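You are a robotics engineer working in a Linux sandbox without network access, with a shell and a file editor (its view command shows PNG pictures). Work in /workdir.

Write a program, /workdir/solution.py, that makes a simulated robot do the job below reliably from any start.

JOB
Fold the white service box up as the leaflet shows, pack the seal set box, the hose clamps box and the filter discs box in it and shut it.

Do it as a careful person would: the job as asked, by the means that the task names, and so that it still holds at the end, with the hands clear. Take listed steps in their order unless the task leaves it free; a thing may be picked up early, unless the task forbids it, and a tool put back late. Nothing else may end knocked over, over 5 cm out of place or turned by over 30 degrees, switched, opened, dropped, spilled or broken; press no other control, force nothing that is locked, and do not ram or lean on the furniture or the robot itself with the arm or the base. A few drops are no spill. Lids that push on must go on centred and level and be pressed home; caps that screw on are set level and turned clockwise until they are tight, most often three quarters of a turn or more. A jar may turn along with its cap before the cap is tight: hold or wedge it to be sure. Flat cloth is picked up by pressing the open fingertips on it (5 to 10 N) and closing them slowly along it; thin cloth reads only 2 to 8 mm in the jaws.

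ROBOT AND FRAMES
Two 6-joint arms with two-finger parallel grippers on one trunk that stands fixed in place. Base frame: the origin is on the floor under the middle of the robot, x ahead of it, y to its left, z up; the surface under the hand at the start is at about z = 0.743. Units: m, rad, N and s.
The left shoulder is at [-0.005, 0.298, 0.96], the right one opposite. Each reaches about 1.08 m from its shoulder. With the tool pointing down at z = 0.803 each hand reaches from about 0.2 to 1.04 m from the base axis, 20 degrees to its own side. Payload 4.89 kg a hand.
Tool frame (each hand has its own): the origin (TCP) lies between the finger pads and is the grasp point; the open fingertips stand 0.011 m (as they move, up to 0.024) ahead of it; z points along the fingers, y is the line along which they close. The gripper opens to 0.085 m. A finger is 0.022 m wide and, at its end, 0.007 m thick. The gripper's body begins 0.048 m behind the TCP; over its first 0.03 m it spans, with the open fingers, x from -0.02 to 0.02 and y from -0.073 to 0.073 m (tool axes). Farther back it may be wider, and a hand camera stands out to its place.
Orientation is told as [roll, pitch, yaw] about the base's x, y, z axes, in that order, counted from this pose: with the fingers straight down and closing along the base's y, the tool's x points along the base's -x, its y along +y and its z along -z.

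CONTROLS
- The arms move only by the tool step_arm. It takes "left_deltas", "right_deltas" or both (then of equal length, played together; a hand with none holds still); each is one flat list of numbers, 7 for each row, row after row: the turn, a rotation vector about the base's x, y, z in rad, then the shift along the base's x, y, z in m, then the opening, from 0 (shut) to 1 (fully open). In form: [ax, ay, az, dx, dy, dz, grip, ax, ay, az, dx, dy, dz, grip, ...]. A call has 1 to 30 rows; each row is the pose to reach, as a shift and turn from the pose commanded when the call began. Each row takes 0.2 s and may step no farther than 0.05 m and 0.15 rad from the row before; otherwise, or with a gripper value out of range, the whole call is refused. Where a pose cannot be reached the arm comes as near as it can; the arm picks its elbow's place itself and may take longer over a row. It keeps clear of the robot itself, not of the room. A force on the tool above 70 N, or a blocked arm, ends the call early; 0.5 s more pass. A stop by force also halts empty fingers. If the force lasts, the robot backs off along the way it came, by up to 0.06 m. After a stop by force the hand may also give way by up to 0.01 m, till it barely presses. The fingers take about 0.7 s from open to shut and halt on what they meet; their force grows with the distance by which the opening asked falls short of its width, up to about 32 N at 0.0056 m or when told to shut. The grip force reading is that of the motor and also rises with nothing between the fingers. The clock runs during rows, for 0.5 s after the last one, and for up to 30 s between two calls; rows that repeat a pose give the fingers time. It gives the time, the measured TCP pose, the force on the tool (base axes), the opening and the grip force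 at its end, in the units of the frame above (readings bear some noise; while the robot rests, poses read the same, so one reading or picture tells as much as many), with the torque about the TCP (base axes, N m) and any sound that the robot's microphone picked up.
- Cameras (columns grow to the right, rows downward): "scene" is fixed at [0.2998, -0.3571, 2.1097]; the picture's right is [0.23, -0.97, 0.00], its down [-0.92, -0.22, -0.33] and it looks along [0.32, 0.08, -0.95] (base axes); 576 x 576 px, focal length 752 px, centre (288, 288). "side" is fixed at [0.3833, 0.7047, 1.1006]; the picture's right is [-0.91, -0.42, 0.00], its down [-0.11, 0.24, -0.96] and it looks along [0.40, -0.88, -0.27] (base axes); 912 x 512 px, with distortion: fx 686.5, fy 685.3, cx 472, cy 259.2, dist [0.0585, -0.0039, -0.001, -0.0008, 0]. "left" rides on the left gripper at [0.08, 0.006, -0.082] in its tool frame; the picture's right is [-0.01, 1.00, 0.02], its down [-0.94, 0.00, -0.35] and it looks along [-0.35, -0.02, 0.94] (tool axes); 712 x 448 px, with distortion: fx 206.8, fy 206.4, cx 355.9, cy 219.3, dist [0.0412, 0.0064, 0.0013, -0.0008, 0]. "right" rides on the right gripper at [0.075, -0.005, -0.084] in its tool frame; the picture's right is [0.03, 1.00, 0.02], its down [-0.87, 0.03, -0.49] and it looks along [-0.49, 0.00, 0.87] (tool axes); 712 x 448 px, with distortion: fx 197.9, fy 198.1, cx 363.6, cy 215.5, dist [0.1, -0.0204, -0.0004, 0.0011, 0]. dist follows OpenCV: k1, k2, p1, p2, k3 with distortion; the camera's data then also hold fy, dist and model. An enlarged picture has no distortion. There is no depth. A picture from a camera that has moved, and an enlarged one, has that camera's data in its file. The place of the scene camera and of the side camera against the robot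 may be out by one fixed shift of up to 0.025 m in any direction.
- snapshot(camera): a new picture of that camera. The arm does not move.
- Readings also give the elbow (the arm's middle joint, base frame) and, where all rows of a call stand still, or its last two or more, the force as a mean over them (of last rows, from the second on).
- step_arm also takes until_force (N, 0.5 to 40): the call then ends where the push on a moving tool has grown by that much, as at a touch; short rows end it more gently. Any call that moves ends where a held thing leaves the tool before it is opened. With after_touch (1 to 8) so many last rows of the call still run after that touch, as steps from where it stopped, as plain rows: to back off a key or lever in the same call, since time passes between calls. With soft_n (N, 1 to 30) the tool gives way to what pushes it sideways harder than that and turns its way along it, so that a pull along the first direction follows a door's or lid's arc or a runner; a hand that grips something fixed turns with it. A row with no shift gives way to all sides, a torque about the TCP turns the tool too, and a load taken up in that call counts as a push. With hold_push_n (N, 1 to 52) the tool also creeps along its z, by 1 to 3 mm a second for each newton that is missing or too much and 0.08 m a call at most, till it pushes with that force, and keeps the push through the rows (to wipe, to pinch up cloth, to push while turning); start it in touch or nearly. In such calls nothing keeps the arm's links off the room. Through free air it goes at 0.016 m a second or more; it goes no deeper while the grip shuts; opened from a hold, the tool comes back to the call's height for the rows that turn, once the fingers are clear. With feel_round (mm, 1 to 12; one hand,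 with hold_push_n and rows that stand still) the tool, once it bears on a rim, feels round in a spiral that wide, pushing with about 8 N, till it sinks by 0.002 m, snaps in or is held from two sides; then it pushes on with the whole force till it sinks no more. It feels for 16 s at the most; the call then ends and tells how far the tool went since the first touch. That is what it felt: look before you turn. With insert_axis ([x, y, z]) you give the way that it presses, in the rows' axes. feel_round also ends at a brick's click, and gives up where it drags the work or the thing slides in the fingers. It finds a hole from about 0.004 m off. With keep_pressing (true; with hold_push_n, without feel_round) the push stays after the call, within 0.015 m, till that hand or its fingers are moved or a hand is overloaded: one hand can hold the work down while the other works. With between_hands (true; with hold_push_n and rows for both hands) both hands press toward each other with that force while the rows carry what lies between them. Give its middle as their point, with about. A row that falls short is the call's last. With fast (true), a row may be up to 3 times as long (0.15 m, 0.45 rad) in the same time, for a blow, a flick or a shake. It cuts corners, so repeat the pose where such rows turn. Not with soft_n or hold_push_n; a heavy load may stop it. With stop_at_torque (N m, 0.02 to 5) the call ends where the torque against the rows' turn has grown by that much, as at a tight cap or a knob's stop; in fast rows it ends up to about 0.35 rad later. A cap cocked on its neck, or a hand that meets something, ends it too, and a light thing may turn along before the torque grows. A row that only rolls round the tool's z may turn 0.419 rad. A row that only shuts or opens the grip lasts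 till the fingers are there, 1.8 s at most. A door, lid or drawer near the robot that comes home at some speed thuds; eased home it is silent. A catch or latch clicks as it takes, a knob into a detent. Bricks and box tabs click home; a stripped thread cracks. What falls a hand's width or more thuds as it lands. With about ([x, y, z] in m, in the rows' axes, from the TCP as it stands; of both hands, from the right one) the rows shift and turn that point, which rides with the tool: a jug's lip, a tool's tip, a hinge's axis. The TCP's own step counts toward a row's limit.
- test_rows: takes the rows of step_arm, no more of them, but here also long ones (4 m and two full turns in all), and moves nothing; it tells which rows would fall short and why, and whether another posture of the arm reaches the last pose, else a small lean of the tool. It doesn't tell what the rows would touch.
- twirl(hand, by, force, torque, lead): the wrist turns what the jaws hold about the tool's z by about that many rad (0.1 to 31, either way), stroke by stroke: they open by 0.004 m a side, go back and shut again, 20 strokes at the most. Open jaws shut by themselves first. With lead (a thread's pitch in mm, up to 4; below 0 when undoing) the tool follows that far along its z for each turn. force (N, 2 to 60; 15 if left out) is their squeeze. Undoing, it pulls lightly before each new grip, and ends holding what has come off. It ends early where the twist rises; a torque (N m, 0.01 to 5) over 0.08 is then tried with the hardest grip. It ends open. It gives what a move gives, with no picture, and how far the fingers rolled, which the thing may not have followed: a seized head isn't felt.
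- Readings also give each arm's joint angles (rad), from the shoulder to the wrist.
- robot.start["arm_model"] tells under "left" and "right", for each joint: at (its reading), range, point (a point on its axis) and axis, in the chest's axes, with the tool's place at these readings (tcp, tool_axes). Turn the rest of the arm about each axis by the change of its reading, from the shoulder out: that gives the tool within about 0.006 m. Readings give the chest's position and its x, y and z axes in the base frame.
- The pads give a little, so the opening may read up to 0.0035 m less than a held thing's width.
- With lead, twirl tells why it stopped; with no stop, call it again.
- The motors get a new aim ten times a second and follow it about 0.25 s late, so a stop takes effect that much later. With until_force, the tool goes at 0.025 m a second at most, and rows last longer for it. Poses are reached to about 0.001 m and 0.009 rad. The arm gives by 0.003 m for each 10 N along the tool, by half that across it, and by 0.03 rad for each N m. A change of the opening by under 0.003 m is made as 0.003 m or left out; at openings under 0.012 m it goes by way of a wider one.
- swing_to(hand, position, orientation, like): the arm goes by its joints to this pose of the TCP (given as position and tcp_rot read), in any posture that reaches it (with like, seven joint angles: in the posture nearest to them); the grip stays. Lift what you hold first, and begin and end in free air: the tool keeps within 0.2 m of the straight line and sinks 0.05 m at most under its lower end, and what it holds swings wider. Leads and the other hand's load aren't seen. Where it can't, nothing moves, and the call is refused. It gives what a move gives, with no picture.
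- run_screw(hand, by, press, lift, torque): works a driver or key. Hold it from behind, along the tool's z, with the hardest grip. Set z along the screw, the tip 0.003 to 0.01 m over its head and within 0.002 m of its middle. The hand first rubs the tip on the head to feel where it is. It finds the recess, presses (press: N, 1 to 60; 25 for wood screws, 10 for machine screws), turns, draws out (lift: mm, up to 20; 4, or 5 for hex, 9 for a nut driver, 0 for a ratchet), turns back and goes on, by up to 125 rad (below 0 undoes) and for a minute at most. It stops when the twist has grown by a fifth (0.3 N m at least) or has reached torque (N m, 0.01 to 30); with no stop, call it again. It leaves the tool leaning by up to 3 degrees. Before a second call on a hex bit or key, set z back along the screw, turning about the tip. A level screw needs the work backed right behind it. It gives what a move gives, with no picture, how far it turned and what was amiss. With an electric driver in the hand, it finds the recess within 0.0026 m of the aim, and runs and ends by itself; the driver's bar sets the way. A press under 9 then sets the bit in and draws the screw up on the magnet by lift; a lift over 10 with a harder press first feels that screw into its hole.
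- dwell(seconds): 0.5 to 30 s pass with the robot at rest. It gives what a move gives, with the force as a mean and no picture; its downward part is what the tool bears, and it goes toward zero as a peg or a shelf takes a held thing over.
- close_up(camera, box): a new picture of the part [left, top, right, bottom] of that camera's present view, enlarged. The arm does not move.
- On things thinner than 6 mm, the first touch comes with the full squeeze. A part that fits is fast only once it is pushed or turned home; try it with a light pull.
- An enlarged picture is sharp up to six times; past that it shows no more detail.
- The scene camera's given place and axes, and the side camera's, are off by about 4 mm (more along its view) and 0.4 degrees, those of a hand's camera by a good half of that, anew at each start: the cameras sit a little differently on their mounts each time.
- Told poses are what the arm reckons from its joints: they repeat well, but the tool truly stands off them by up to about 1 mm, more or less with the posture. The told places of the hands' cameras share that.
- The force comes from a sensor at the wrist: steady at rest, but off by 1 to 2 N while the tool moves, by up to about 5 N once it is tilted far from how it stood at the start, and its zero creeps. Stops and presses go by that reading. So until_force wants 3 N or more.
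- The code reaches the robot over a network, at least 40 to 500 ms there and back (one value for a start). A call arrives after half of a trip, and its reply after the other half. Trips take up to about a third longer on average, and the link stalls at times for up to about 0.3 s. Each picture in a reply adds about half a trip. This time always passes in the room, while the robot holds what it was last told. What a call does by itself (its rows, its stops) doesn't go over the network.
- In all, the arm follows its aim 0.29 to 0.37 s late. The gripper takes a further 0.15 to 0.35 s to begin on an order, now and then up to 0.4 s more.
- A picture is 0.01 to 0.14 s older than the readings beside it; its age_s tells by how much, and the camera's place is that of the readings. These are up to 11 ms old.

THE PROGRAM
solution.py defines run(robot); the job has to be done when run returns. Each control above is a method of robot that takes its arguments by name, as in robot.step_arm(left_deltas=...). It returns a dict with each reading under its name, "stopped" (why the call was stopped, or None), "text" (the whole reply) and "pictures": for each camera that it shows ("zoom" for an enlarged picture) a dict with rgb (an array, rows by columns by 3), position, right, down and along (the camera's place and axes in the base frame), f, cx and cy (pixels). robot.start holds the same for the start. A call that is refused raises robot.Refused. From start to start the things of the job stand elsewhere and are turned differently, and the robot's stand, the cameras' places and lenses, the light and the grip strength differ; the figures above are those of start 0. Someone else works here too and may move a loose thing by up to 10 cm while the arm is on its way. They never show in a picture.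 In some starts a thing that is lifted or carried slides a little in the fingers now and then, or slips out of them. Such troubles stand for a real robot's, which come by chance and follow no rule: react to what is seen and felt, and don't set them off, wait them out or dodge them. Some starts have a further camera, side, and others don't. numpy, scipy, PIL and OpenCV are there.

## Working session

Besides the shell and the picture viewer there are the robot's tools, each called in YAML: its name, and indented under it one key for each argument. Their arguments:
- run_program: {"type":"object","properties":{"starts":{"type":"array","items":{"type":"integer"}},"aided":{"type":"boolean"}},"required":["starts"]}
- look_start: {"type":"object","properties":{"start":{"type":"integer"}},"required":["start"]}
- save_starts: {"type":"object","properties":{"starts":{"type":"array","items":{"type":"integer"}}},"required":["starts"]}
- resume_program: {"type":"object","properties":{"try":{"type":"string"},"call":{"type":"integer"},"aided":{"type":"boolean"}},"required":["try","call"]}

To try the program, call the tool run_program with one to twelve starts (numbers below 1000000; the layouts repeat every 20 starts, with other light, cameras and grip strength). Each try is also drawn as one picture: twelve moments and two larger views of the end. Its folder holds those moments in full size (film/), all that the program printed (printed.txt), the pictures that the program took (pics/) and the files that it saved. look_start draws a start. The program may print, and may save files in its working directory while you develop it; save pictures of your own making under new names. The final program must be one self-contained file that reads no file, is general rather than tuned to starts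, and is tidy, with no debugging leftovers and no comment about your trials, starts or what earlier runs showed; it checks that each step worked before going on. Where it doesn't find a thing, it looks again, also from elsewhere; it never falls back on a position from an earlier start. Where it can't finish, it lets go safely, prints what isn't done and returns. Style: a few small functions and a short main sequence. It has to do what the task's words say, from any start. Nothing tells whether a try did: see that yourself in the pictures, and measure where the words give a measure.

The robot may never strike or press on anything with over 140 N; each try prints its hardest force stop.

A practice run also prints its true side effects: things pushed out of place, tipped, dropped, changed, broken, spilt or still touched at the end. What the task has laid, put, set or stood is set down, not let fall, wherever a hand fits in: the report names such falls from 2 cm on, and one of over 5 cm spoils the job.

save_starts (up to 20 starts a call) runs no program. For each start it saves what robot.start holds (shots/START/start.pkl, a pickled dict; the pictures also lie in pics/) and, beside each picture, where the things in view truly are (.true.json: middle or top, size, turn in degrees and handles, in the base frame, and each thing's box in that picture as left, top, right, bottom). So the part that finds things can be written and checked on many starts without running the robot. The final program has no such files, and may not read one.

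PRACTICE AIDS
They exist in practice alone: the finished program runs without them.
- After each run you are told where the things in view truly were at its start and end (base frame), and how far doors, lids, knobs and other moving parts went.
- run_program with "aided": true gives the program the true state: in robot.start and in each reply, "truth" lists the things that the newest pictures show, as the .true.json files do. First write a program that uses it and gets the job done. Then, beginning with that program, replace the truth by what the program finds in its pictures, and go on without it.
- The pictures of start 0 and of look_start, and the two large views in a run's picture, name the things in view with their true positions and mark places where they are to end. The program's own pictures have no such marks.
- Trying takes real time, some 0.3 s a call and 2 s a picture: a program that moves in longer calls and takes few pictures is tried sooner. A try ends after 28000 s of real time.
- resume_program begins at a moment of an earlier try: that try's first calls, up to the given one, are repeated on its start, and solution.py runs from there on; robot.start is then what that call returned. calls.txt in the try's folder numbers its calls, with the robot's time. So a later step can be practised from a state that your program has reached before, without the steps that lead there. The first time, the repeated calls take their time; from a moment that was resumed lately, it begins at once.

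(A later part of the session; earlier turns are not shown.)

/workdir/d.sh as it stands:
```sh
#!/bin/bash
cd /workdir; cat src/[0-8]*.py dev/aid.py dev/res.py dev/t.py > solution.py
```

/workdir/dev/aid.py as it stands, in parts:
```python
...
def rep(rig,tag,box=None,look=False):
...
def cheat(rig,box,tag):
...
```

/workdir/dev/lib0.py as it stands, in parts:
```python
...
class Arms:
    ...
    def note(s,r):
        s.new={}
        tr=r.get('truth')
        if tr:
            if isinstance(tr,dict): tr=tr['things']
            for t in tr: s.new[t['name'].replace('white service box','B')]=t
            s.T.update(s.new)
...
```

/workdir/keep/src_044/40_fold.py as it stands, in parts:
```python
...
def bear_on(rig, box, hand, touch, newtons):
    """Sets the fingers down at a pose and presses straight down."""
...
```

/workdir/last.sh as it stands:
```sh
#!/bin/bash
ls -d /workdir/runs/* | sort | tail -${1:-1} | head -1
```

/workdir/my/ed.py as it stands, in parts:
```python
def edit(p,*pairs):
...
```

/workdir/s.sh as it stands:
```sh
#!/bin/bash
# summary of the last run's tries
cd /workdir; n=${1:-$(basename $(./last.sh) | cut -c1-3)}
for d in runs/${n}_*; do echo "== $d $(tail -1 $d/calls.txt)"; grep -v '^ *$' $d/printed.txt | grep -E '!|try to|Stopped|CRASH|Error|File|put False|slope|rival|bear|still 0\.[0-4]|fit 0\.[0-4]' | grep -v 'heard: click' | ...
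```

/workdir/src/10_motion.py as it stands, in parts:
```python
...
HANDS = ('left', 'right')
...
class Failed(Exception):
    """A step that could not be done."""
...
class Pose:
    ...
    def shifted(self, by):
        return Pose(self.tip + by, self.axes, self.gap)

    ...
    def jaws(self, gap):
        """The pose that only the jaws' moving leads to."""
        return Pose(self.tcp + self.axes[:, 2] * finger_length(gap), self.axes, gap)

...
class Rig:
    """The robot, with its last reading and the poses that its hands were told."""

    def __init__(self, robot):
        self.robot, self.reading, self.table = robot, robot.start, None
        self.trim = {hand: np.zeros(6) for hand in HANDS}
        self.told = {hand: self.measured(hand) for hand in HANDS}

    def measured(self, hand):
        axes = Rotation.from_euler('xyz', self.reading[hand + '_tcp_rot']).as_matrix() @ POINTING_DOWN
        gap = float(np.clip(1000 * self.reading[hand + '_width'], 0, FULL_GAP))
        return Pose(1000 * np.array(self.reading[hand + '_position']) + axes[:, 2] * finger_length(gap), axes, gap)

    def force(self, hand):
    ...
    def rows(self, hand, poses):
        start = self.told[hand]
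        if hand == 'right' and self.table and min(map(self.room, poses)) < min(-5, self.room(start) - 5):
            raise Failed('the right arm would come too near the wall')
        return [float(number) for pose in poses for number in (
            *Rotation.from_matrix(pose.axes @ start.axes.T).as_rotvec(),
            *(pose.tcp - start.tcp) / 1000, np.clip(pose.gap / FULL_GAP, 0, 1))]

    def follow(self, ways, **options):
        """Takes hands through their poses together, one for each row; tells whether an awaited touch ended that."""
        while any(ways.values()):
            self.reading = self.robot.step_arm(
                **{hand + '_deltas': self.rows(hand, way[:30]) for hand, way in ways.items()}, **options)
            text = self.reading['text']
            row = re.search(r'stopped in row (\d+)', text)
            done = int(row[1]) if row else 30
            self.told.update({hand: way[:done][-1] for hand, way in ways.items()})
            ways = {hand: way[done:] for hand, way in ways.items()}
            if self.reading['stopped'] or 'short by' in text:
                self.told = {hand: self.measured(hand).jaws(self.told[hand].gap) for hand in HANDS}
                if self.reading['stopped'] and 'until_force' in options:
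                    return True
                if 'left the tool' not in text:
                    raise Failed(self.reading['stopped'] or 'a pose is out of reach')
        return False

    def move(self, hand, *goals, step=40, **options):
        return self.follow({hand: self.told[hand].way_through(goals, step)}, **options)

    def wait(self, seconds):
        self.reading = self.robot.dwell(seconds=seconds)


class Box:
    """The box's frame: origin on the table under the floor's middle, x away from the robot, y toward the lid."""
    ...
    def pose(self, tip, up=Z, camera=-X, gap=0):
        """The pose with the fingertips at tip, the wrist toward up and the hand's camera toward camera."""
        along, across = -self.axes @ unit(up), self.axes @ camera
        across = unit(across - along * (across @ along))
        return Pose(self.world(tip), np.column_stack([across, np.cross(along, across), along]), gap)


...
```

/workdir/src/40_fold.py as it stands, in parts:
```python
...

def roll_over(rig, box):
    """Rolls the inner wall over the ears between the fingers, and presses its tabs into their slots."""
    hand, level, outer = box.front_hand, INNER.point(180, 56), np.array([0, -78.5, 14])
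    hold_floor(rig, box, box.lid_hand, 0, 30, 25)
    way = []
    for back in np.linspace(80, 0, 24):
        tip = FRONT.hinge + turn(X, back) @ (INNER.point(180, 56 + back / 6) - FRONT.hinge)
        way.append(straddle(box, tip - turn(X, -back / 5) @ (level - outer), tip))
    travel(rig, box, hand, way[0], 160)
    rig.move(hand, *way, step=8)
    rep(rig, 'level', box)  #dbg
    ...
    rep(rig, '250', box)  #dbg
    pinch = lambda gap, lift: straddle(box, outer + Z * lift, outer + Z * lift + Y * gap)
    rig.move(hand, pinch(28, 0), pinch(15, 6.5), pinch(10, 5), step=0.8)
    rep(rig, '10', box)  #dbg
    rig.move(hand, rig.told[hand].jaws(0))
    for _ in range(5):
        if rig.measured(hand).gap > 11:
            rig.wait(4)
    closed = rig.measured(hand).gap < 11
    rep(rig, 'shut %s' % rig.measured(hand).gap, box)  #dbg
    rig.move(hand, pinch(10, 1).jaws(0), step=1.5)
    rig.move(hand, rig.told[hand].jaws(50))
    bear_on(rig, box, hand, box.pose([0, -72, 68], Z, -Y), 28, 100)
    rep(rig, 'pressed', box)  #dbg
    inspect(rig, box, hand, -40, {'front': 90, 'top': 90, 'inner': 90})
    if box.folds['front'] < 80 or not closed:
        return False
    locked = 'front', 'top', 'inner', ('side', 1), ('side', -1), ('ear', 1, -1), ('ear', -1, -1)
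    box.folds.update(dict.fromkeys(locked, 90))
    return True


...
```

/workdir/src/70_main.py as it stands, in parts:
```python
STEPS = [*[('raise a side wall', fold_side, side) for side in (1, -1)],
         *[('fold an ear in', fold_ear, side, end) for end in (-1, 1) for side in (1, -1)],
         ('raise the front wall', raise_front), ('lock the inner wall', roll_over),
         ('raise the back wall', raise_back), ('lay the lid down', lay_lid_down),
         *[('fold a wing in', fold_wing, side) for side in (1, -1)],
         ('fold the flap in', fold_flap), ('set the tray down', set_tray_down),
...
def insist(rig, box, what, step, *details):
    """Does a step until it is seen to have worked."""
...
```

```bash
cd /workdir; cat my/ed.py; python3 - <<'E'
import sys; sys.path.insert(0,'my')
from ed import edit
edit('src/10_motion.py',
('''    """The robot, with its last reading and the poses that its hands were told."""

    def __init__(self, robot):
        self.robot, self.reading, self.table = robot, robot.start, None
''','''    """The robot, with its last reading, the poses that its hands were told and the clicks that it has heard."""

    def __init__(self, robot):
        self.robot, self.reading, self.table, self.clicks = robot, robot.start, None, 0
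'''),
('''    def measured(self, hand):''','''    def note(self, reply):
        self.reading = reply
        self.clicks += sum(sounds.count('click') for sounds in re.findall('heard: .*', reply['text']))

    def measured(self, hand):'''),
('''            self.reading = self.robot.step_arm(
                **{hand + '_deltas': self.rows(hand, way[:30]) for hand, way in ways.items()}, **options)
''','''            self.note(self.robot.step_arm(
                **{hand + '_deltas': self.rows(hand, way[:30]) for hand, way in ways.items()}, **options))
'''),
('''        self.reading = self.robot.dwell(seconds=seconds)''','''        self.note(self.robot.dwell(seconds=seconds))'''))
edit('src/40_fold.py',
('''def roll_over(rig, box):
    """Rolls the inner wall over the ears between the fingers, and presses its tabs into their slots."""
''','''def seat_tabs(rig, box):
    """Eases the pinch while the inner finger keeps the tabs over their slots, lets them sink and presses them home."""
    hand = box.front_hand
    eased = rig.measured(hand).jaws(13)
    at = lambda outward, down: eased.shifted(box.axes @ [0, -outward, -down])
    rig.move(hand, *[at(3.5, 1)] * 4)
    rep(rig, 'eased', box)  #dbg
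    rig.move(hand, at(3, 5), at(0, 9), step=1)
    rig.move(hand, rig.told[hand].jaws(50))
    rep(rig, 'open', box)  #dbg
    bear_on(rig, box, hand, box.pose([0, -72, 68], Z, -Y), 28, 100)
    rep(rig, 'pressed', box)  #dbg


def roll_over(rig, box):
    """Rolls the inner wall over the ears between the fingers; it is locked when both of its tabs have clicked."""
'''),
('''    closed = rig.measured(hand).gap < 11
''',''),
('''    rig.move(hand, pinch(10, 1).jaws(0), step=1.5)
    rig.move(hand, rig.told[hand].jaws(50))
    bear_on(rig, box, hand, box.pose([0, -72, 68], Z, -Y), 28, 100)
    rep(rig, 'pressed', box)  #dbg
''','''    seat_tabs(rig, box)
'''),
("< 80 or not closed:","< 80 or rig.clicks < 2:"))
E
grep -n "self.reading = \|rig.reading = " src/*.py
cat > dev/t.py <<'E'
def trial(rig):
    for c in ('scene','left','right'): rig.robot.snapshot(camera=c)
    b=TRUTH['B']; box=Box(np.array(b['centre'])*1000-[0,0,1.5],b['yaw'])
    t=cheat(rig,box,'x')
    rig.told['left']=rig.told['left'].jaws(0).shifted(-Z*10)
    insist(rig,t,'lock',roll_over); print('clicks',rig.clicks)
E
./d.sh
```

```text
def edit(p,*pairs):
    p='/workdir/'+p if '/' in p else '/workdir/src/'+p; s=open(p).read()
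    for a,b in pairs:
        if isinstance(a,tuple):
            i=s.index(a[0]); j=s.index(a[1],i) if a[1] else len(s); s=s[:i]+b+s[j:]
        else:
            assert a in s,(p,a); s=s.replace(a,b)
    open(p,'w').write(s)
src/10_motion.py:120:        self.reading = reply
```

resume_program:
  try: "084_start100"
  call: 160
  aided: true

```text
start 100: the program ran to its end; ended at 526 s after 20 calls; force stops 0; side effects: kit pack is still touched; picture: runs/093_start100/film.png
truly, at the start (base frame, m): white service box middle [0.679, -0.151, 0.745], turned -32.0 degrees; seal set box middle [0.77, -0.555, 0.752], turned -166.0 degrees; white service box inside top [0.68, -0.149, 0.746], turned -32.0 degrees; hose clamps box middle [0.725, -0.455, 0.753], turned 131.0 degrees; filter discs box middle [0.6, -0.465, 0.752], turned 48.0 degrees; white service box left side middle [0.573, -0.086, 0.745], turned to -0.0 degrees (shut 90.0, open 0.0); white service box left front ear middle [0.519, -0.173, 0.745], turned to -0.0 degrees (shut 90.0, open 0.0); white service box left back ear middle [0.627, 0.002, 0.745], turned to 0.0 degrees (shut 90.0, open 0.0); white service box front wall middle [0.621, -0.244, 0.745], turned to -0.0 degrees (shut 90.0, open 0.0); white service box wall top middle [0.602, -0.274, 0.745], turned to -0.0 degrees (shut 90.0, open 0.0); white service box back wall middle [0.736, -0.058, 0.745], turned to -0.0 degrees (shut 90.0, open 0.0); white service box left lid wing middle [0.698, 0.092, 0.745], turned to 0.0 degrees (shut 90.0, open 0.0); white service box inner wall middle [0.584, -0.304, 0.745], turned to -0.0 degrees (shut 90.0, open 0.0); white service box lid middle [0.791, 0.031, 0.745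], turned to -0.0 degrees (shut 90.0, open 0.0); white service box right side middle [0.784, -0.216, 0.745], turned to -0.0 degrees (shut 90.0, open 0.0); white service box right front ear middle [0.73, -0.303, 0.745], turned to -0.0 degrees (shut 90.0, open 0.0)
truly, at the end (base frame, m): white service box middle [0.694, 0.047, 0.745], turned -14.0 degrees; seal set box middle [0.77, -0.555, 0.752], turned -166.0 degrees; white service box inside top [0.694, 0.049, 0.746], turned -14.0 degrees; hose clamps box middle [0.725, -0.455, 0.753], turned 131.0 degrees; filter discs box middle [0.6, -0.465, 0.752], turned 48.0 degrees; white service box left back ear middle [0.65, 0.132, 0.778], turned to 93.2 degrees (shut 90.0, open 0.0); white service box right back ear middle [0.771, 0.102, 0.778], turned to 93.6 degrees (shut 90.0, open 0.0); white service box back wall middle [0.72, 0.154, 0.745], turned to 0.0 degrees (shut 90.0, open 0.0); white service box left side middle [0.604, 0.069, 0.778], turned to 89.1 degrees (shut 90.0, open 0.0); white service box right side middle [0.783, 0.025, 0.778], turned to 89.1 degrees (shut 90.0, open 0.0); white service box inner wall middle [0.677, -0.02, 0.778], turned to 93.0 degrees (shut 90.0, open 0.0); white service box front wall middle [0.675, -0.027, 0.778], turned to 89.6 degrees (shut 90.0, open 0.0); white service box wall top middle [0.676, -0.024, 0.81], turned to 86.4 degrees (shut 90.0, open 0.0); white service box right front ear middle [0.737, -0.039, 0.778], turned to 89.6 degrees (shut 90.0, open 0.0); white service box lid middle [0.744, 0.255, 0.745], turned to -0.0 degrees (shut 90.0, open 0.0); white service box left lid wing middle [0.637, 0.284, 0.745], turned to 0.0 degrees (shut 90.0, open 0.0)
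truly, parts that move: white service box left side turns from 90 (shut) to 0 (open) degrees: -0 at the start, -0 to 89.1 on the way, 89.1 at the end; white service box left front ear turns from 90 (shut) to 0 (open) degrees: -0 at the start, -0 to -0 on the way, -0 at the end; white service box left back ear turns from 90 (shut) to 0 (open) degrees: 0 at the start, 0 to 93.2 on the way, 93.2 at the end; white service box front wall turns from 90 (shut) to 0 (open) degrees: -0 at the start, -0 to 90.4 on the way, 89.6 at the end; white service box wall top turns from 90 (shut) to 0 (open) degrees: -0 at the start, -0 to 86.4 on the way, 86.4 at the end; white service box back wall turns from 90 (shut) to 0 (open) degrees: -0 at the start, -0 to -0 on the way, 0 at the end; white service box left lid wing turns from 90 (shut) to 0 (open) degrees: 0 at the start, 0 to 0 on the way, 0 at the end; white service box inner wall turns from 90 (shut) to 0 (open) degrees: -0 at the start, -0 to 109.9 on the way, 93 at the end
```

```bash
cd /workdir; grep -v '^ *$' runs/093_start100/printed.txt | sed 's/B=.*//' | cut -c1-200
```

```text
[5] look fit 0.58 moved [3.3 0.5] err [3.3 0.4] 0.0
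[7] level t=492 FL [-1.  -2.5 33.2] FR [ 1.6 -1.  -0.3] sL=88 sR=88 efR=90 ebL=93 ebR=94 fw=90 wt=69 iw=109 
[8] 250 t=498 FL [-1.5 -2.3 33. ] FR [-0.1 -1.7 -0.6] 
[9] 10 t=504 FL [-1.3 -2.  33.1] FR [-0.  -1.6  0.2] 
[10] shut 9.2 t=506 FL [-1.5 -2.1 33.2] FR [ 2.  -1.2  0.1] wt=70 iw=110 
[11] eased t=507 FL [-1.3 -2.2 33.1] FR [ 0.8  3.1 -0. ] wt=72 iw=108
[13] open t=511 FL [-1.3 -2.2 33.1] FR [ 0.2 -0.5 -0.1] sL=89 sR=89 wt=76 iw=104 
   ! 15 heard: click, click
[17] pressed t=521 FL [-0.2 -2.4 31.6] FR [-1.2 -1.2 24.5] wt=86 iw=93
[19] look fit 0.62 moved [0.5 0.1] err [3.8 0.4] 0.1 front 103/90 top 96/86 inner 91/93
clicks 2
[20] END t=525 FL [-2.2 -2.  33. ] FR [ 0.9 -1.1 -0.5] 
```

```bash
cd /workdir; sed -i 's/box.pose(\[0, -72, 68\], Z, -Y), 28, 100)/box.pose([0, -72, 68], Z, -Y), 35, 100)/' src/40_fold.py; cat > dev/t.py <<'E'
trial=None
STEPS[:]=STEPS[:8]
E
./d.sh
```

```text
(no output)
```

run_program:
  starts: [27,41,35]
  aided: true

```text
start 27: the program ran to its end; ended at 516 s after 165 calls; force stops 0; side effects: none; picture: runs/094_start27/film.png
truly, at the start (base frame, m): white service box middle [0.696, -0.045, 0.741], turned 52.0 degrees; seal set box middle [0.823, -0.39, 0.749], turned -166.0 degrees; white service box inside top [0.694, -0.044, 0.743], turned 52.0 degrees; hose clamps box middle [0.966, -0.161, 0.749], turned 172.0 degrees; filter discs box middle [0.743, -0.282, 0.749], turned -25.0 degrees; white service box back wall middle [0.61, 0.023, 0.741], turned to -0.0 degrees (shut 90.0, open 0.0); white service box right back ear middle [0.692, 0.116, 0.741], turned to 0.0 degrees (shut 90.0, open 0.0); white service box lid middle [0.528, 0.087, 0.741], turned to -0.0 degrees (shut 90.0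, open 0.0); white service box right lid wing middle [0.595, 0.177, 0.741], turned to 0.0 degrees (shut 90.0, open 0.0); white service box right side middle [0.773, 0.052, 0.741], turned to -0.0 degrees (shut 90.0, open 0.0); white service box left back ear middle [0.538, -0.079, 0.741], turned to 0.0 degrees (shut 90.0, open 0.0); white service box left lid wing middle [0.457, 0.002, 0.741], turned to 0.0 degrees (shut 90.0, open 0.0); white service box lid flap middle [0.451, 0.149, 0.741], turned to -0.0 degrees (shut 90.0, open 0.0); white service box left side middle [0.619, -0.143, 0.741], turned to -0.0 degrees (shut 90.0, open 0.0); white service box front wall middle [0.781, -0.113, 0.741], turned to -0.0 degrees (shut 90.0, open 0.0); white service box right front ear middle [0.853, -0.012, 0.741], turned to -0.0 degrees (shut 90.0, open 0.0)
truly, at the end (base frame, m): white service box middle [0.627, -0.044, 0.742], turned 38.0 degrees; seal set box middle [0.823, -0.39, 0.749], turned -166.0 degrees; white service box inside top [0.626, -0.042, 0.743], turned 38.0 degrees; hose clamps box middle [0.966, -0.161, 0.749], turned 172.0 degrees; filter discs box middle [0.734, -0.292, 0.749], turned -9.0 degrees; white service box wall top middle [0.672, -0.102, 0.806], turned to 91.6 degrees (shut 90.0, open 0.0); white service box front wall middle [0.674, -0.104, 0.774], turned to 89.6 degrees (shut 90.0, open 0.0); white service box inner wall middle [0.67, -0.099, 0.774], turned to 87.8 degrees (shut 90.0, open 0.0); white service box right front ear middle [0.721, -0.064, 0.774], turned to 89.6 degrees (shut 90.0, open 0.0); white service box left front ear middle [0.623, -0.14, 0.774], turned to 89.6 degrees (shut 90.0, open 0.0); white service box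 left back ear middle [0.534, -0.025, 0.774], turned to 93.0 degrees (shut 90.0, open 0.0); white service box right back ear middle [0.633, 0.051, 0.774], turned to 93.6 degrees (shut 90.0, open 0.0); white service box left side middle [0.555, -0.099, 0.774], turned to 90.0 degrees (shut 90.0, open 0.0); white service box right side middle [0.699, 0.012, 0.774], turned to 89.9 degrees (shut 90.0, open 0.0); white service box back wall middle [0.56, 0.043, 0.742], turned to 0.0 degrees (shut 90.0, open 0.0); white service box lid middle [0.497, 0.125, 0.741], turned to -0.0 degrees (shut 90.0, open 0.0)
truly, parts that move: white service box back wall turns from 90 (shut) to 0 (open) degrees: -0 at the start, -0 to 0.2 on the way, 0 at the end; white service box right back ear turns from 90 (shut) to 0 (open) degrees: 0 at the start, -32.6 to 160.2 on the way, 93.6 at the end; white service box lid turns from 90 (shut) to 0 (open) degrees: -0 at the start, -0 to -0 on the way, -0 at the end; white service box right lid wing turns from 90 (shut) to 0 (open) degrees: 0 at the start, 0 to 0 on the way, 0 at the end; white service box right side turns from 90 (shut) to 0 (open) degrees: -0 at the start, -0 to 148.3 on the way, 89.9 at the end; white service box left back ear turns from 90 (shut) to 0 (open) degrees: 0 at the start, -49.9 to 159.2 on the way, 93 at the end; white service box left lid wing turns from 90 (shut) to 0 (open) degrees: 0 at the start, 0 to 0 on the way, 0 at the end; white service box lid flap turns from 90 (shut) to 0 (open) degrees: -0 at the start, -0 to -0 on the way, 0 at the end

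start 41: the program ran to its end; ended at 459 s after 162 calls; force stops 0; side effects: none; picture: runs/094_start41/film.png
truly, at the start (base frame, m): white service box middle [0.452, -0.092, 0.741], turned -25.0 degrees; seal set box middle [0.629, -0.43, 0.748], turned -105.0 degrees; white service box inside top [0.453, -0.091, 0.742], turned -25.0 degrees; hose clamps box middle [0.481, -0.509, 0.748], turned -125.0 degrees; filter discs box middle [0.547, -0.635, 0.749], turned 88.0 degrees; white service box right back ear middle [0.608, -0.052, 0.741], turned to 0.0 degrees (shut 90.0, open 0.0); white service box back wall middle [0.498, 0.007, 0.741], turned to -0.0 degrees (shut 90.0, open 0.0); white service box right side middle [0.564, -0.145, 0.741], turned to -0.0 degrees (shut 90.0, open 0.0); white service box right lid wing middle [0.645, 0.056, 0.741], turned to 0.0 degrees (shut 90.0, open 0.0); white service box lid middle [0.543, 0.101, 0.741], turned to -0.0 degrees (shut 90.0, open 0.0); white service box left back ear middle [0.384, 0.053, 0.741], turned to 0.0 degrees (shut 90.0, open 0.0); white service box right front ear middle [0.52, -0.238, 0.741], turned to -0.0 degrees (shut 90.0, open 0.0); white service box front wall middle [0.405, -0.191, 0.741], turned to -0.0 degrees (shut 90.0, open 0.0); leaflet middle [0.818, 0.126, 0.872], turned -88.0 degrees; white service box left side middle [0.34, -0.039, 0.741], turned to -0.0 degrees (shut 90.0, open 0.0); white service box left lid wing middle [0.443, 0.151, 0.741], turned to 0.0 degrees (shut 90.0, open 0.0)
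truly, at the end (base frame, m): white service box middle [0.465, -0.077, 0.741], turned -6.0 degrees; seal set box middle [0.629, -0.43, 0.748], turned -105.0 degrees; white service box inside top [0.466, -0.075, 0.742], turned -6.0 degrees; hose clamps box middle [0.481, -0.509, 0.748], turned -125.0 degrees; filter discs box middle [0.547, -0.635, 0.749], turned 88.0 degrees; white service box wall top middle [0.458, -0.15, 0.806], turned to 89.7 degrees (shut 90.0, open 0.0); white service box front wall middle [0.458, -0.153, 0.773], turned to 89.6 degrees (shut 90.0, open 0.0); white service box inner wall middle [0.458, -0.146, 0.774], turned to 89.7 degrees (shut 90.0, open 0.0); white service box left front ear middle [0.396, -0.144, 0.773], turned to 89.6 degrees (shut 90.0, open 0.0); white service box right front ear middle [0.52, -0.156, 0.773], turned to 89.6 degrees (shut 90.0, open 0.0); white service box left back ear middle [0.41, 0.0, 0.773], turned to 93.7 degrees (shut 90.0, open 0.0); white service box right back ear middle [0.535, -0.012, 0.773], turned to 92.7 degrees (shut 90.0, open 0.0); white service box left side middle [0.374, -0.068, 0.773], turned to 89.2 degrees (shut 90.0, open 0.0); white service box right side middle [0.557, -0.086, 0.773], turned to 89.2 degrees (shut 90.0, open 0.0); white service box back wall middle [0.476, 0.032, 0.741], turned to -0.0 degrees (shut 90.0, open 0.0); white service box lid middle [0.487, 0.135, 0.741], turned to 0.0 degrees (shut 90.0, open 0.0)
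truly, parts that move: white service box right back ear turns from 90 (shut) to 0 (open) degrees: 0 at the start, -35.7 to 159.5 on the way, 92.7 at the end; white service box back wall turns from 90 (shut) to 0 (open) degrees: -0 at the start, -0 to -0 on the way, -0 at the end; white service box right side turns from 90 (shut) to 0 (open) degrees: -0 at the start, -0 to 149 on the way, 89.2 at the end; white service box right lid wing turns from 90 (shut) to 0 (open) degrees: 0 at the start, 0 to 0 on the way, 0 at the end; white service box lid turns from 90 (shut) to 0 (open) degrees: -0 at the start, -0 to -0 on the way, 0 at the end; white service box left back ear turns from 90 (shut) to 0 (open) degrees: 0 at the start, -38.7 to 161.4 on the way, 93.7 at the end; white service box right front ear turns from 90 (shut) to 0 (open) degrees: -0 at the start, -35.8 to 158.3 on the way, 89.6 at the end; white service box front wall turns from 90 (shut) to 0 (open) degrees: -0 at the start, -0 to 90.5 on the way, 89.6 at the end

start 35: the program ran to its end; ended at 512 s after 159 calls; force stops 0; side effects: none; picture: runs/094_start35/film.png
truly, at the start (base frame, m): white service box middle [0.576, 0.096, 0.733], turned 158.0 degrees; seal set box middle [0.482, -0.33, 0.74], turned -141.0 degrees; white service box inside top [0.576, 0.095, 0.734], turned 158.0 degrees; hose clamps box middle [0.524, -0.446, 0.74], turned 78.0 degrees; filter discs box middle [0.652, -0.414, 0.74], turned 48.0 degrees; white service box back wall middle [0.535, -0.005, 0.733], turned to -0.0 degrees (shut 90.0, open 0.0); white service box right side middle [0.461, 0.143, 0.733], turned to -0.0 degrees (shut 90.0, open 0.0); white service box front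 wall middle [0.618, 0.197, 0.733], turned to -0.0 degrees (shut 90.0, open 0.0); white service box right back ear middle [0.423, 0.048, 0.733], turned to 0.0 degrees (shut 90.0, open 0.0); white service box left side middle [0.691, 0.049, 0.733], turned to -0.0 degrees (shut 90.0, open 0.0); white service box left back ear middle [0.652, -0.046, 0.733], turned to 0.0 degrees (shut 90.0, open 0.0); white service box right front ear middle [0.5, 0.238, 0.733], turned to -0.0 degrees (shut 90.0, open 0.0); white service box wall top middle [0.631, 0.231, 0.733], turned to -0.0 degrees (shut 90.0, open 0.0); white service box left front ear middle [0.73, 0.144, 0.733], turned to -0.0 degrees (shut 90.0, open 0.0); white service box lid middle [0.496, -0.101, 0.733], turned to 0.0 degrees (shut 90.0, open 0.0); white service box inner wall middle [0.645, 0.263, 0.733], turned to -0.0 degrees (shut 90.0, open 0.0)
truly, at the end (base frame, m): white service box middle [0.536, 0.21, 0.733], turned -177.0 degrees; seal set box middle [0.482, -0.33, 0.74], turned -141.0 degrees; white service box inside top [0.536, 0.209, 0.734], turned -177.0 degrees; hose clamps box middle [0.524, -0.446, 0.74], turned 78.0 degrees; filter discs box middle [0.652, -0.414, 0.74], turned 48.0 degrees; white service box wall top middle [0.532, 0.284, 0.798], turned to 92.4 degrees (shut 90.0, open 0.0); white service box front wall middle [0.532, 0.287, 0.765], turned to 89.6 degrees (shut 90.0, open 0.0); white service box inner wall middle [0.532, 0.28, 0.765], turned to 86.9 degrees (shut 90.0, open 0.0); white service box left front ear middle [0.594, 0.287, 0.765], turned to 89.6 degrees (shut 90.0, open 0.0); white service box right front ear middle [0.47, 0.281, 0.765], turned to 89.6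 degrees (shut 90.0, open 0.0); white service box left back ear middle [0.602, 0.142, 0.765], turned to 93.3 degrees (shut 90.0, open 0.0); white service box right back ear middle [0.478, 0.136, 0.765], turned to 93.3 degrees (shut 90.0, open 0.0); white service box left side middle [0.628, 0.215, 0.765], turned to 89.5 degrees (shut 90.0, open 0.0); white service box right side middle [0.445, 0.206, 0.765], turned to 90.1 degrees (shut 90.0, open 0.0); white service box back wall middle [0.542, 0.101, 0.733], turned to -0.0 degrees (shut 90.0, open 0.0); white service box lid middle [0.547, -0.002, 0.733], turned to -0.0 degrees (shut 90.0, open 0.0)
truly, parts that move: white service box back wall turns from 90 (shut) to 0 (open) degrees: -0 at the start, -0 to 0.9 on the way, -0 at the end; white service box right side turns from 90 (shut) to 0 (open) degrees: -0 at the start, -0 to 152.5 on the way, 90.1 at the end; white service box front wall turns from 90 (shut) to 0 (open) degrees: -0 at the start, -0 to 90.5 on the way, 89.6 at the end; white service box right back ear turns from 90 (shut) to 0 (open) degrees: 0 at the start, -49.5 to 160.1 on the way, 93.3 at the end; white service box left side turns from 90 (shut) to 0 (open) degrees: -0 at the start, -0 to 150.8 on the way, 89.5 at the end; white service box left back ear turns from 90 (shut) to 0 (open) degrees: 0 at the start, -42.8 to 160 on the way, 93.3 at the end; white service box right front ear turns from 90 (shut) to 0 (open) degrees: -0 at the start, -49.6 to 160.2 on the way, 89.6 at the end; white service box wall top turns from 90 (shut) to 0 (open) degrees: -0 at the start, -0 to 97.2 on the way, 92.4 at the end
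```

```bash
cd /workdir; for d in runs/094_*; do echo == $d; grep -v '^ *$' $d/printed.txt | grep -A20 '\] 250' | sed 's/B=.*//' | cut -c1-160; done; ./s.sh 094
```

```text
== runs/094_start27
[147] 250 t=467 FL [-0.5  0.4 29.6] FR [-0.2  1.8  3.1] sR=90 efL=91 efR=91 wt=97 iw=62
[148] 10 t=472 FL [-1.1 -1.8 29.5] FR [ 2.1 14.5 -4.1] efL=90 efR=90 fw=89 wt=86 iw=81 
[151] shut 10.3 t=484 FL [-1.1 -4.3 29.2] FR [ 1.6  6.  -4.6] fw=90 wt=69 iw=109 
[152] eased t=485 FL [-1.2 -5.  30.4] FR [-0.6  2.8 -0.7] wt=74 iw=106 
   ! 153 heard: click, click
[154] open t=490 FL [-1.2 -4.7 30.5] FR [ 0.1 -0.1 -0.2] wt=80 iw=99
[158] pressed t=501 FL [-0.2 -6.1 29.5] FR [-2.8  1.3 31.6] wt=91 iw=88
[160] look fit 0.75 moved [-0.3 -0.6] err [ 0.7 -0.5] -0.3 front 90/90 top 97/92 inner 91/88
The box is folded, packed and shut.
[165] END t=516 FL [ 1.4 -0.7  0.5] FR [-0.7 -0.5 -0.5] wt=92 
== runs/094_start35
[143] 250 t=471 FL [-0.3  3.3  0.4] FR [ 0.7 -0.1  4.1] sL=90 efL=91 efR=91 wt=97 iw=61
[144] 10 t=478 FL [-0.3  2.3 -2. ] FR [ 0.3 -1.9  4.6] efL=90 efR=90 ebL=93 ebR=93 wt=70 iw=108 bw=1 
[145] shut 9.4 t=480 FL [-0.5  0.4 -2.7] FR [ 0.2 -0.1  4.5] wt=71 iw=109 bw=0 
[146] eased t=482 FL [-0.6  0.6 -0.4] FR [0.6 0.6 4. ] wt=79 iw=101 
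[148] open t=487 FL [-1.2 -0.2  0.3] FR [0.8 1.1 4. ] iw=100
   ! 150 heard: click, click
[152] pressed t=497 FL [-4.8  1.8 34.8] FR [2.  0.1 2.5] wt=92 iw=87
[154] look fit 0.84 moved [ 0.  -3.3] err [0.  0.3] -0.1 front 89/90 top 95/92 inner 91/87
The box is folded, packed and shut.
[159] END t=511 FL [ 0.2 -0.3 -0.5] FR [-0.1 -0.6 -0.2] 
== runs/094_start41
[146] 250 t=418 FL [ 0.6  3.5 29.9] FR [ 1.4 -0.8  1.6] sL=90 sR=90 efL=91 efR=92 wt=98 iw=62
[147] 10 t=426 FL [ 0.6  2.9 30.4] FR [0.6 0.1 2.2] sL=89 sR=89 efL=90 efR=90 wt=70 iw=110
[148] shut 9.2 t=432 FL [ 0.4  2.6 30.2] FR [ 0.6 -0.   2.1] wt=71
[149] eased t=433 FL [ 0.3  2.4 30.3] FR [ 0.7  3.1 -0.3] wt=77 iw=103
[151] open t=437 FL [ 0.3  2.3 30.2] FR [ 0.4 -0.7  0.1] wt=79 iw=100 
   ! 153 heard: click, click
[155] pressed t=446 FL [ 1.4  1.8 29. ] FR [-2.4  0.1 33.1] wt=90 iw=90
[157] look fit 0.82 moved [ 0.5 -0.3] err [ 0.  -0.1] 0.1 front 90/90 top 96/90 inner 90/90
The box is folded, packed and shut.
[162] END t=459 FL [ 0.4  0.5 -0.1] FR [ 0.3 -0.8  0. ] 
== runs/094_start27 165 515.9 s snapshot
== runs/094_start35 159 511.5 s snapshot
   ! 143 stopped in row 23 (left hand): the held thing left the tool; the commanded pose is now the measured one
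== runs/094_start41 162 459.3 s snapshot
```

```bash
cd /workdir; python3 - <<'E'
import sys; sys.path.insert(0,'my')
from ed import edit
edit('src/10_motion.py',
('''                self.told = {hand: self.measured(hand).jaws(self.told[hand].gap) for hand in HANDS}
''','''                meant, self.told = self.told, {hand: self.measured(hand).jaws(self.told[hand].gap) for hand in HANDS}
'''),
('''                    raise Failed(self.reading['stopped'] or 'a pose is out of reach')
''','''                    raise Failed(self.reading['stopped'] or 'a pose is out of reach')
                # A stop also makes the hand that pins the card give way.
                for hand in set(HANDS) - set(ways):
                    self.move(hand, meant[hand], step=3)
'''))
E
./d.sh
```

```text
(no output)
```

run_program:
  starts: [35]
  aided: true

```text
start 35: the program ran to its end; ended at 548 s after 172 calls; force stops 0; side effects: none; picture: runs/095_start35/film.png
truly, at the start (base frame, m): white service box middle [0.576, 0.096, 0.733], turned 158.0 degrees; seal set box middle [0.482, -0.33, 0.74], turned -141.0 degrees; white service box inside top [0.576, 0.095, 0.734], turned 158.0 degrees; hose clamps box middle [0.524, -0.446, 0.74], turned 78.0 degrees; filter discs box middle [0.652, -0.414, 0.74], turned 48.0 degrees; white service box back wall middle [0.535, -0.005, 0.733], turned to -0.0 degrees (shut 90.0, open 0.0); white service box right side middle [0.461, 0.143, 0.733], turned to -0.0 degrees (shut 90.0, open 0.0); white service box front wall middle [0.618, 0.197, 0.733], turned to -0.0 degrees (shut 90.0, open 0.0); white service box right back ear middle [0.423, 0.048, 0.733], turned to 0.0 degrees (shut 90.0, open 0.0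); white service box left side middle [0.691, 0.049, 0.733], turned to -0.0 degrees (shut 90.0, open 0.0); white service box left back ear middle [0.652, -0.046, 0.733], turned to 0.0 degrees (shut 90.0, open 0.0); white service box right front ear middle [0.5, 0.238, 0.733], turned to -0.0 degrees (shut 90.0, open 0.0); white service box wall top middle [0.631, 0.231, 0.733], turned to -0.0 degrees (shut 90.0, open 0.0); white service box left front ear middle [0.73, 0.144, 0.733], turned to -0.0 degrees (shut 90.0, open 0.0); white service box lid middle [0.496, -0.101, 0.733], turned to 0.0 degrees (shut 90.0, open 0.0); white service box inner wall middle [0.645, 0.263, 0.733], turned to -0.0 degrees (shut 90.0, open 0.0)
truly, at the end (base frame, m): white service box middle [0.537, 0.208, 0.733], turned -177.0 degrees; seal set box middle [0.482, -0.33, 0.74], turned -141.0 degrees; white service box inside top [0.537, 0.206, 0.734], turned -177.0 degrees; hose clamps box middle [0.524, -0.446, 0.74], turned 78.0 degrees; filter discs box middle [0.652, -0.414, 0.74], turned 48.0 degrees; white service box wall top middle [0.533, 0.281, 0.798], turned to 91.1 degrees (shut 90.0, open 0.0); white service box front wall middle [0.532, 0.285, 0.765], turned to 89.6 degrees (shut 90.0, open 0.0); white service box inner wall middle [0.533, 0.278, 0.765], turned to 88.2 degrees (shut 90.0, open 0.0); white service box left front ear middle [0.594, 0.285, 0.765], turned to 89.6 degrees (shut 90.0, open 0.0); white service box right front ear middle [0.471, 0.278, 0.765], turned to 89.6 degrees (shut 90.0, open 0.0); white service box right back ear middle [0.478, 0.135, 0.765], turned to 95.9 degrees (shut 90.0, open 0.0); white service box left back ear middle [0.602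, 0.14, 0.765], turned to 92.9 degrees (shut 90.0, open 0.0); white service box left side middle [0.628, 0.213, 0.765], turned to 90.1 degrees (shut 90.0, open 0.0); white service box right side middle [0.445, 0.203, 0.765], turned to 90.2 degrees (shut 90.0, open 0.0); white service box back wall middle [0.543, 0.099, 0.733], turned to -0.0 degrees (shut 90.0, open 0.0); white service box lid middle [0.548, -0.005, 0.733], turned to -0.0 degrees (shut 90.0, open 0.0)
truly, parts that move: white service box back wall turns from 90 (shut) to 0 (open) degrees: -0 at the start, -0 to -0 on the way, -0 at the end; white service box right side turns from 90 (shut) to 0 (open) degrees: -0 at the start, -0 to 150.7 on the way, 90.2 at the end; white service box front wall turns from 90 (shut) to 0 (open) degrees: -0 at the start, -0 to 90.5 on the way, 89.6 at the end; white service box right back ear turns from 90 (shut) to 0 (open) degrees: 0 at the start, -42.8 to 160.6 on the way, 95.9 at the end; white service box left side turns from 90 (shut) to 0 (open) degrees: -0 at the start, -0 to 150.1 on the way, 90.1 at the end; white service box left back ear turns from 90 (shut) to 0 (open) degrees: 0 at the start, -40 to 159.1 on the way, 92.9 at the end; white service box right front ear turns from 90 (shut) to 0 (open) degrees: -0 at the start, -42.9 to 159.7 on the way, 89.6 at the end; white service box wall top turns from 90 (shut) to 0 (open) degrees: -0 at the start, -0 to 97.3 on the way, 91.1 at the end
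```

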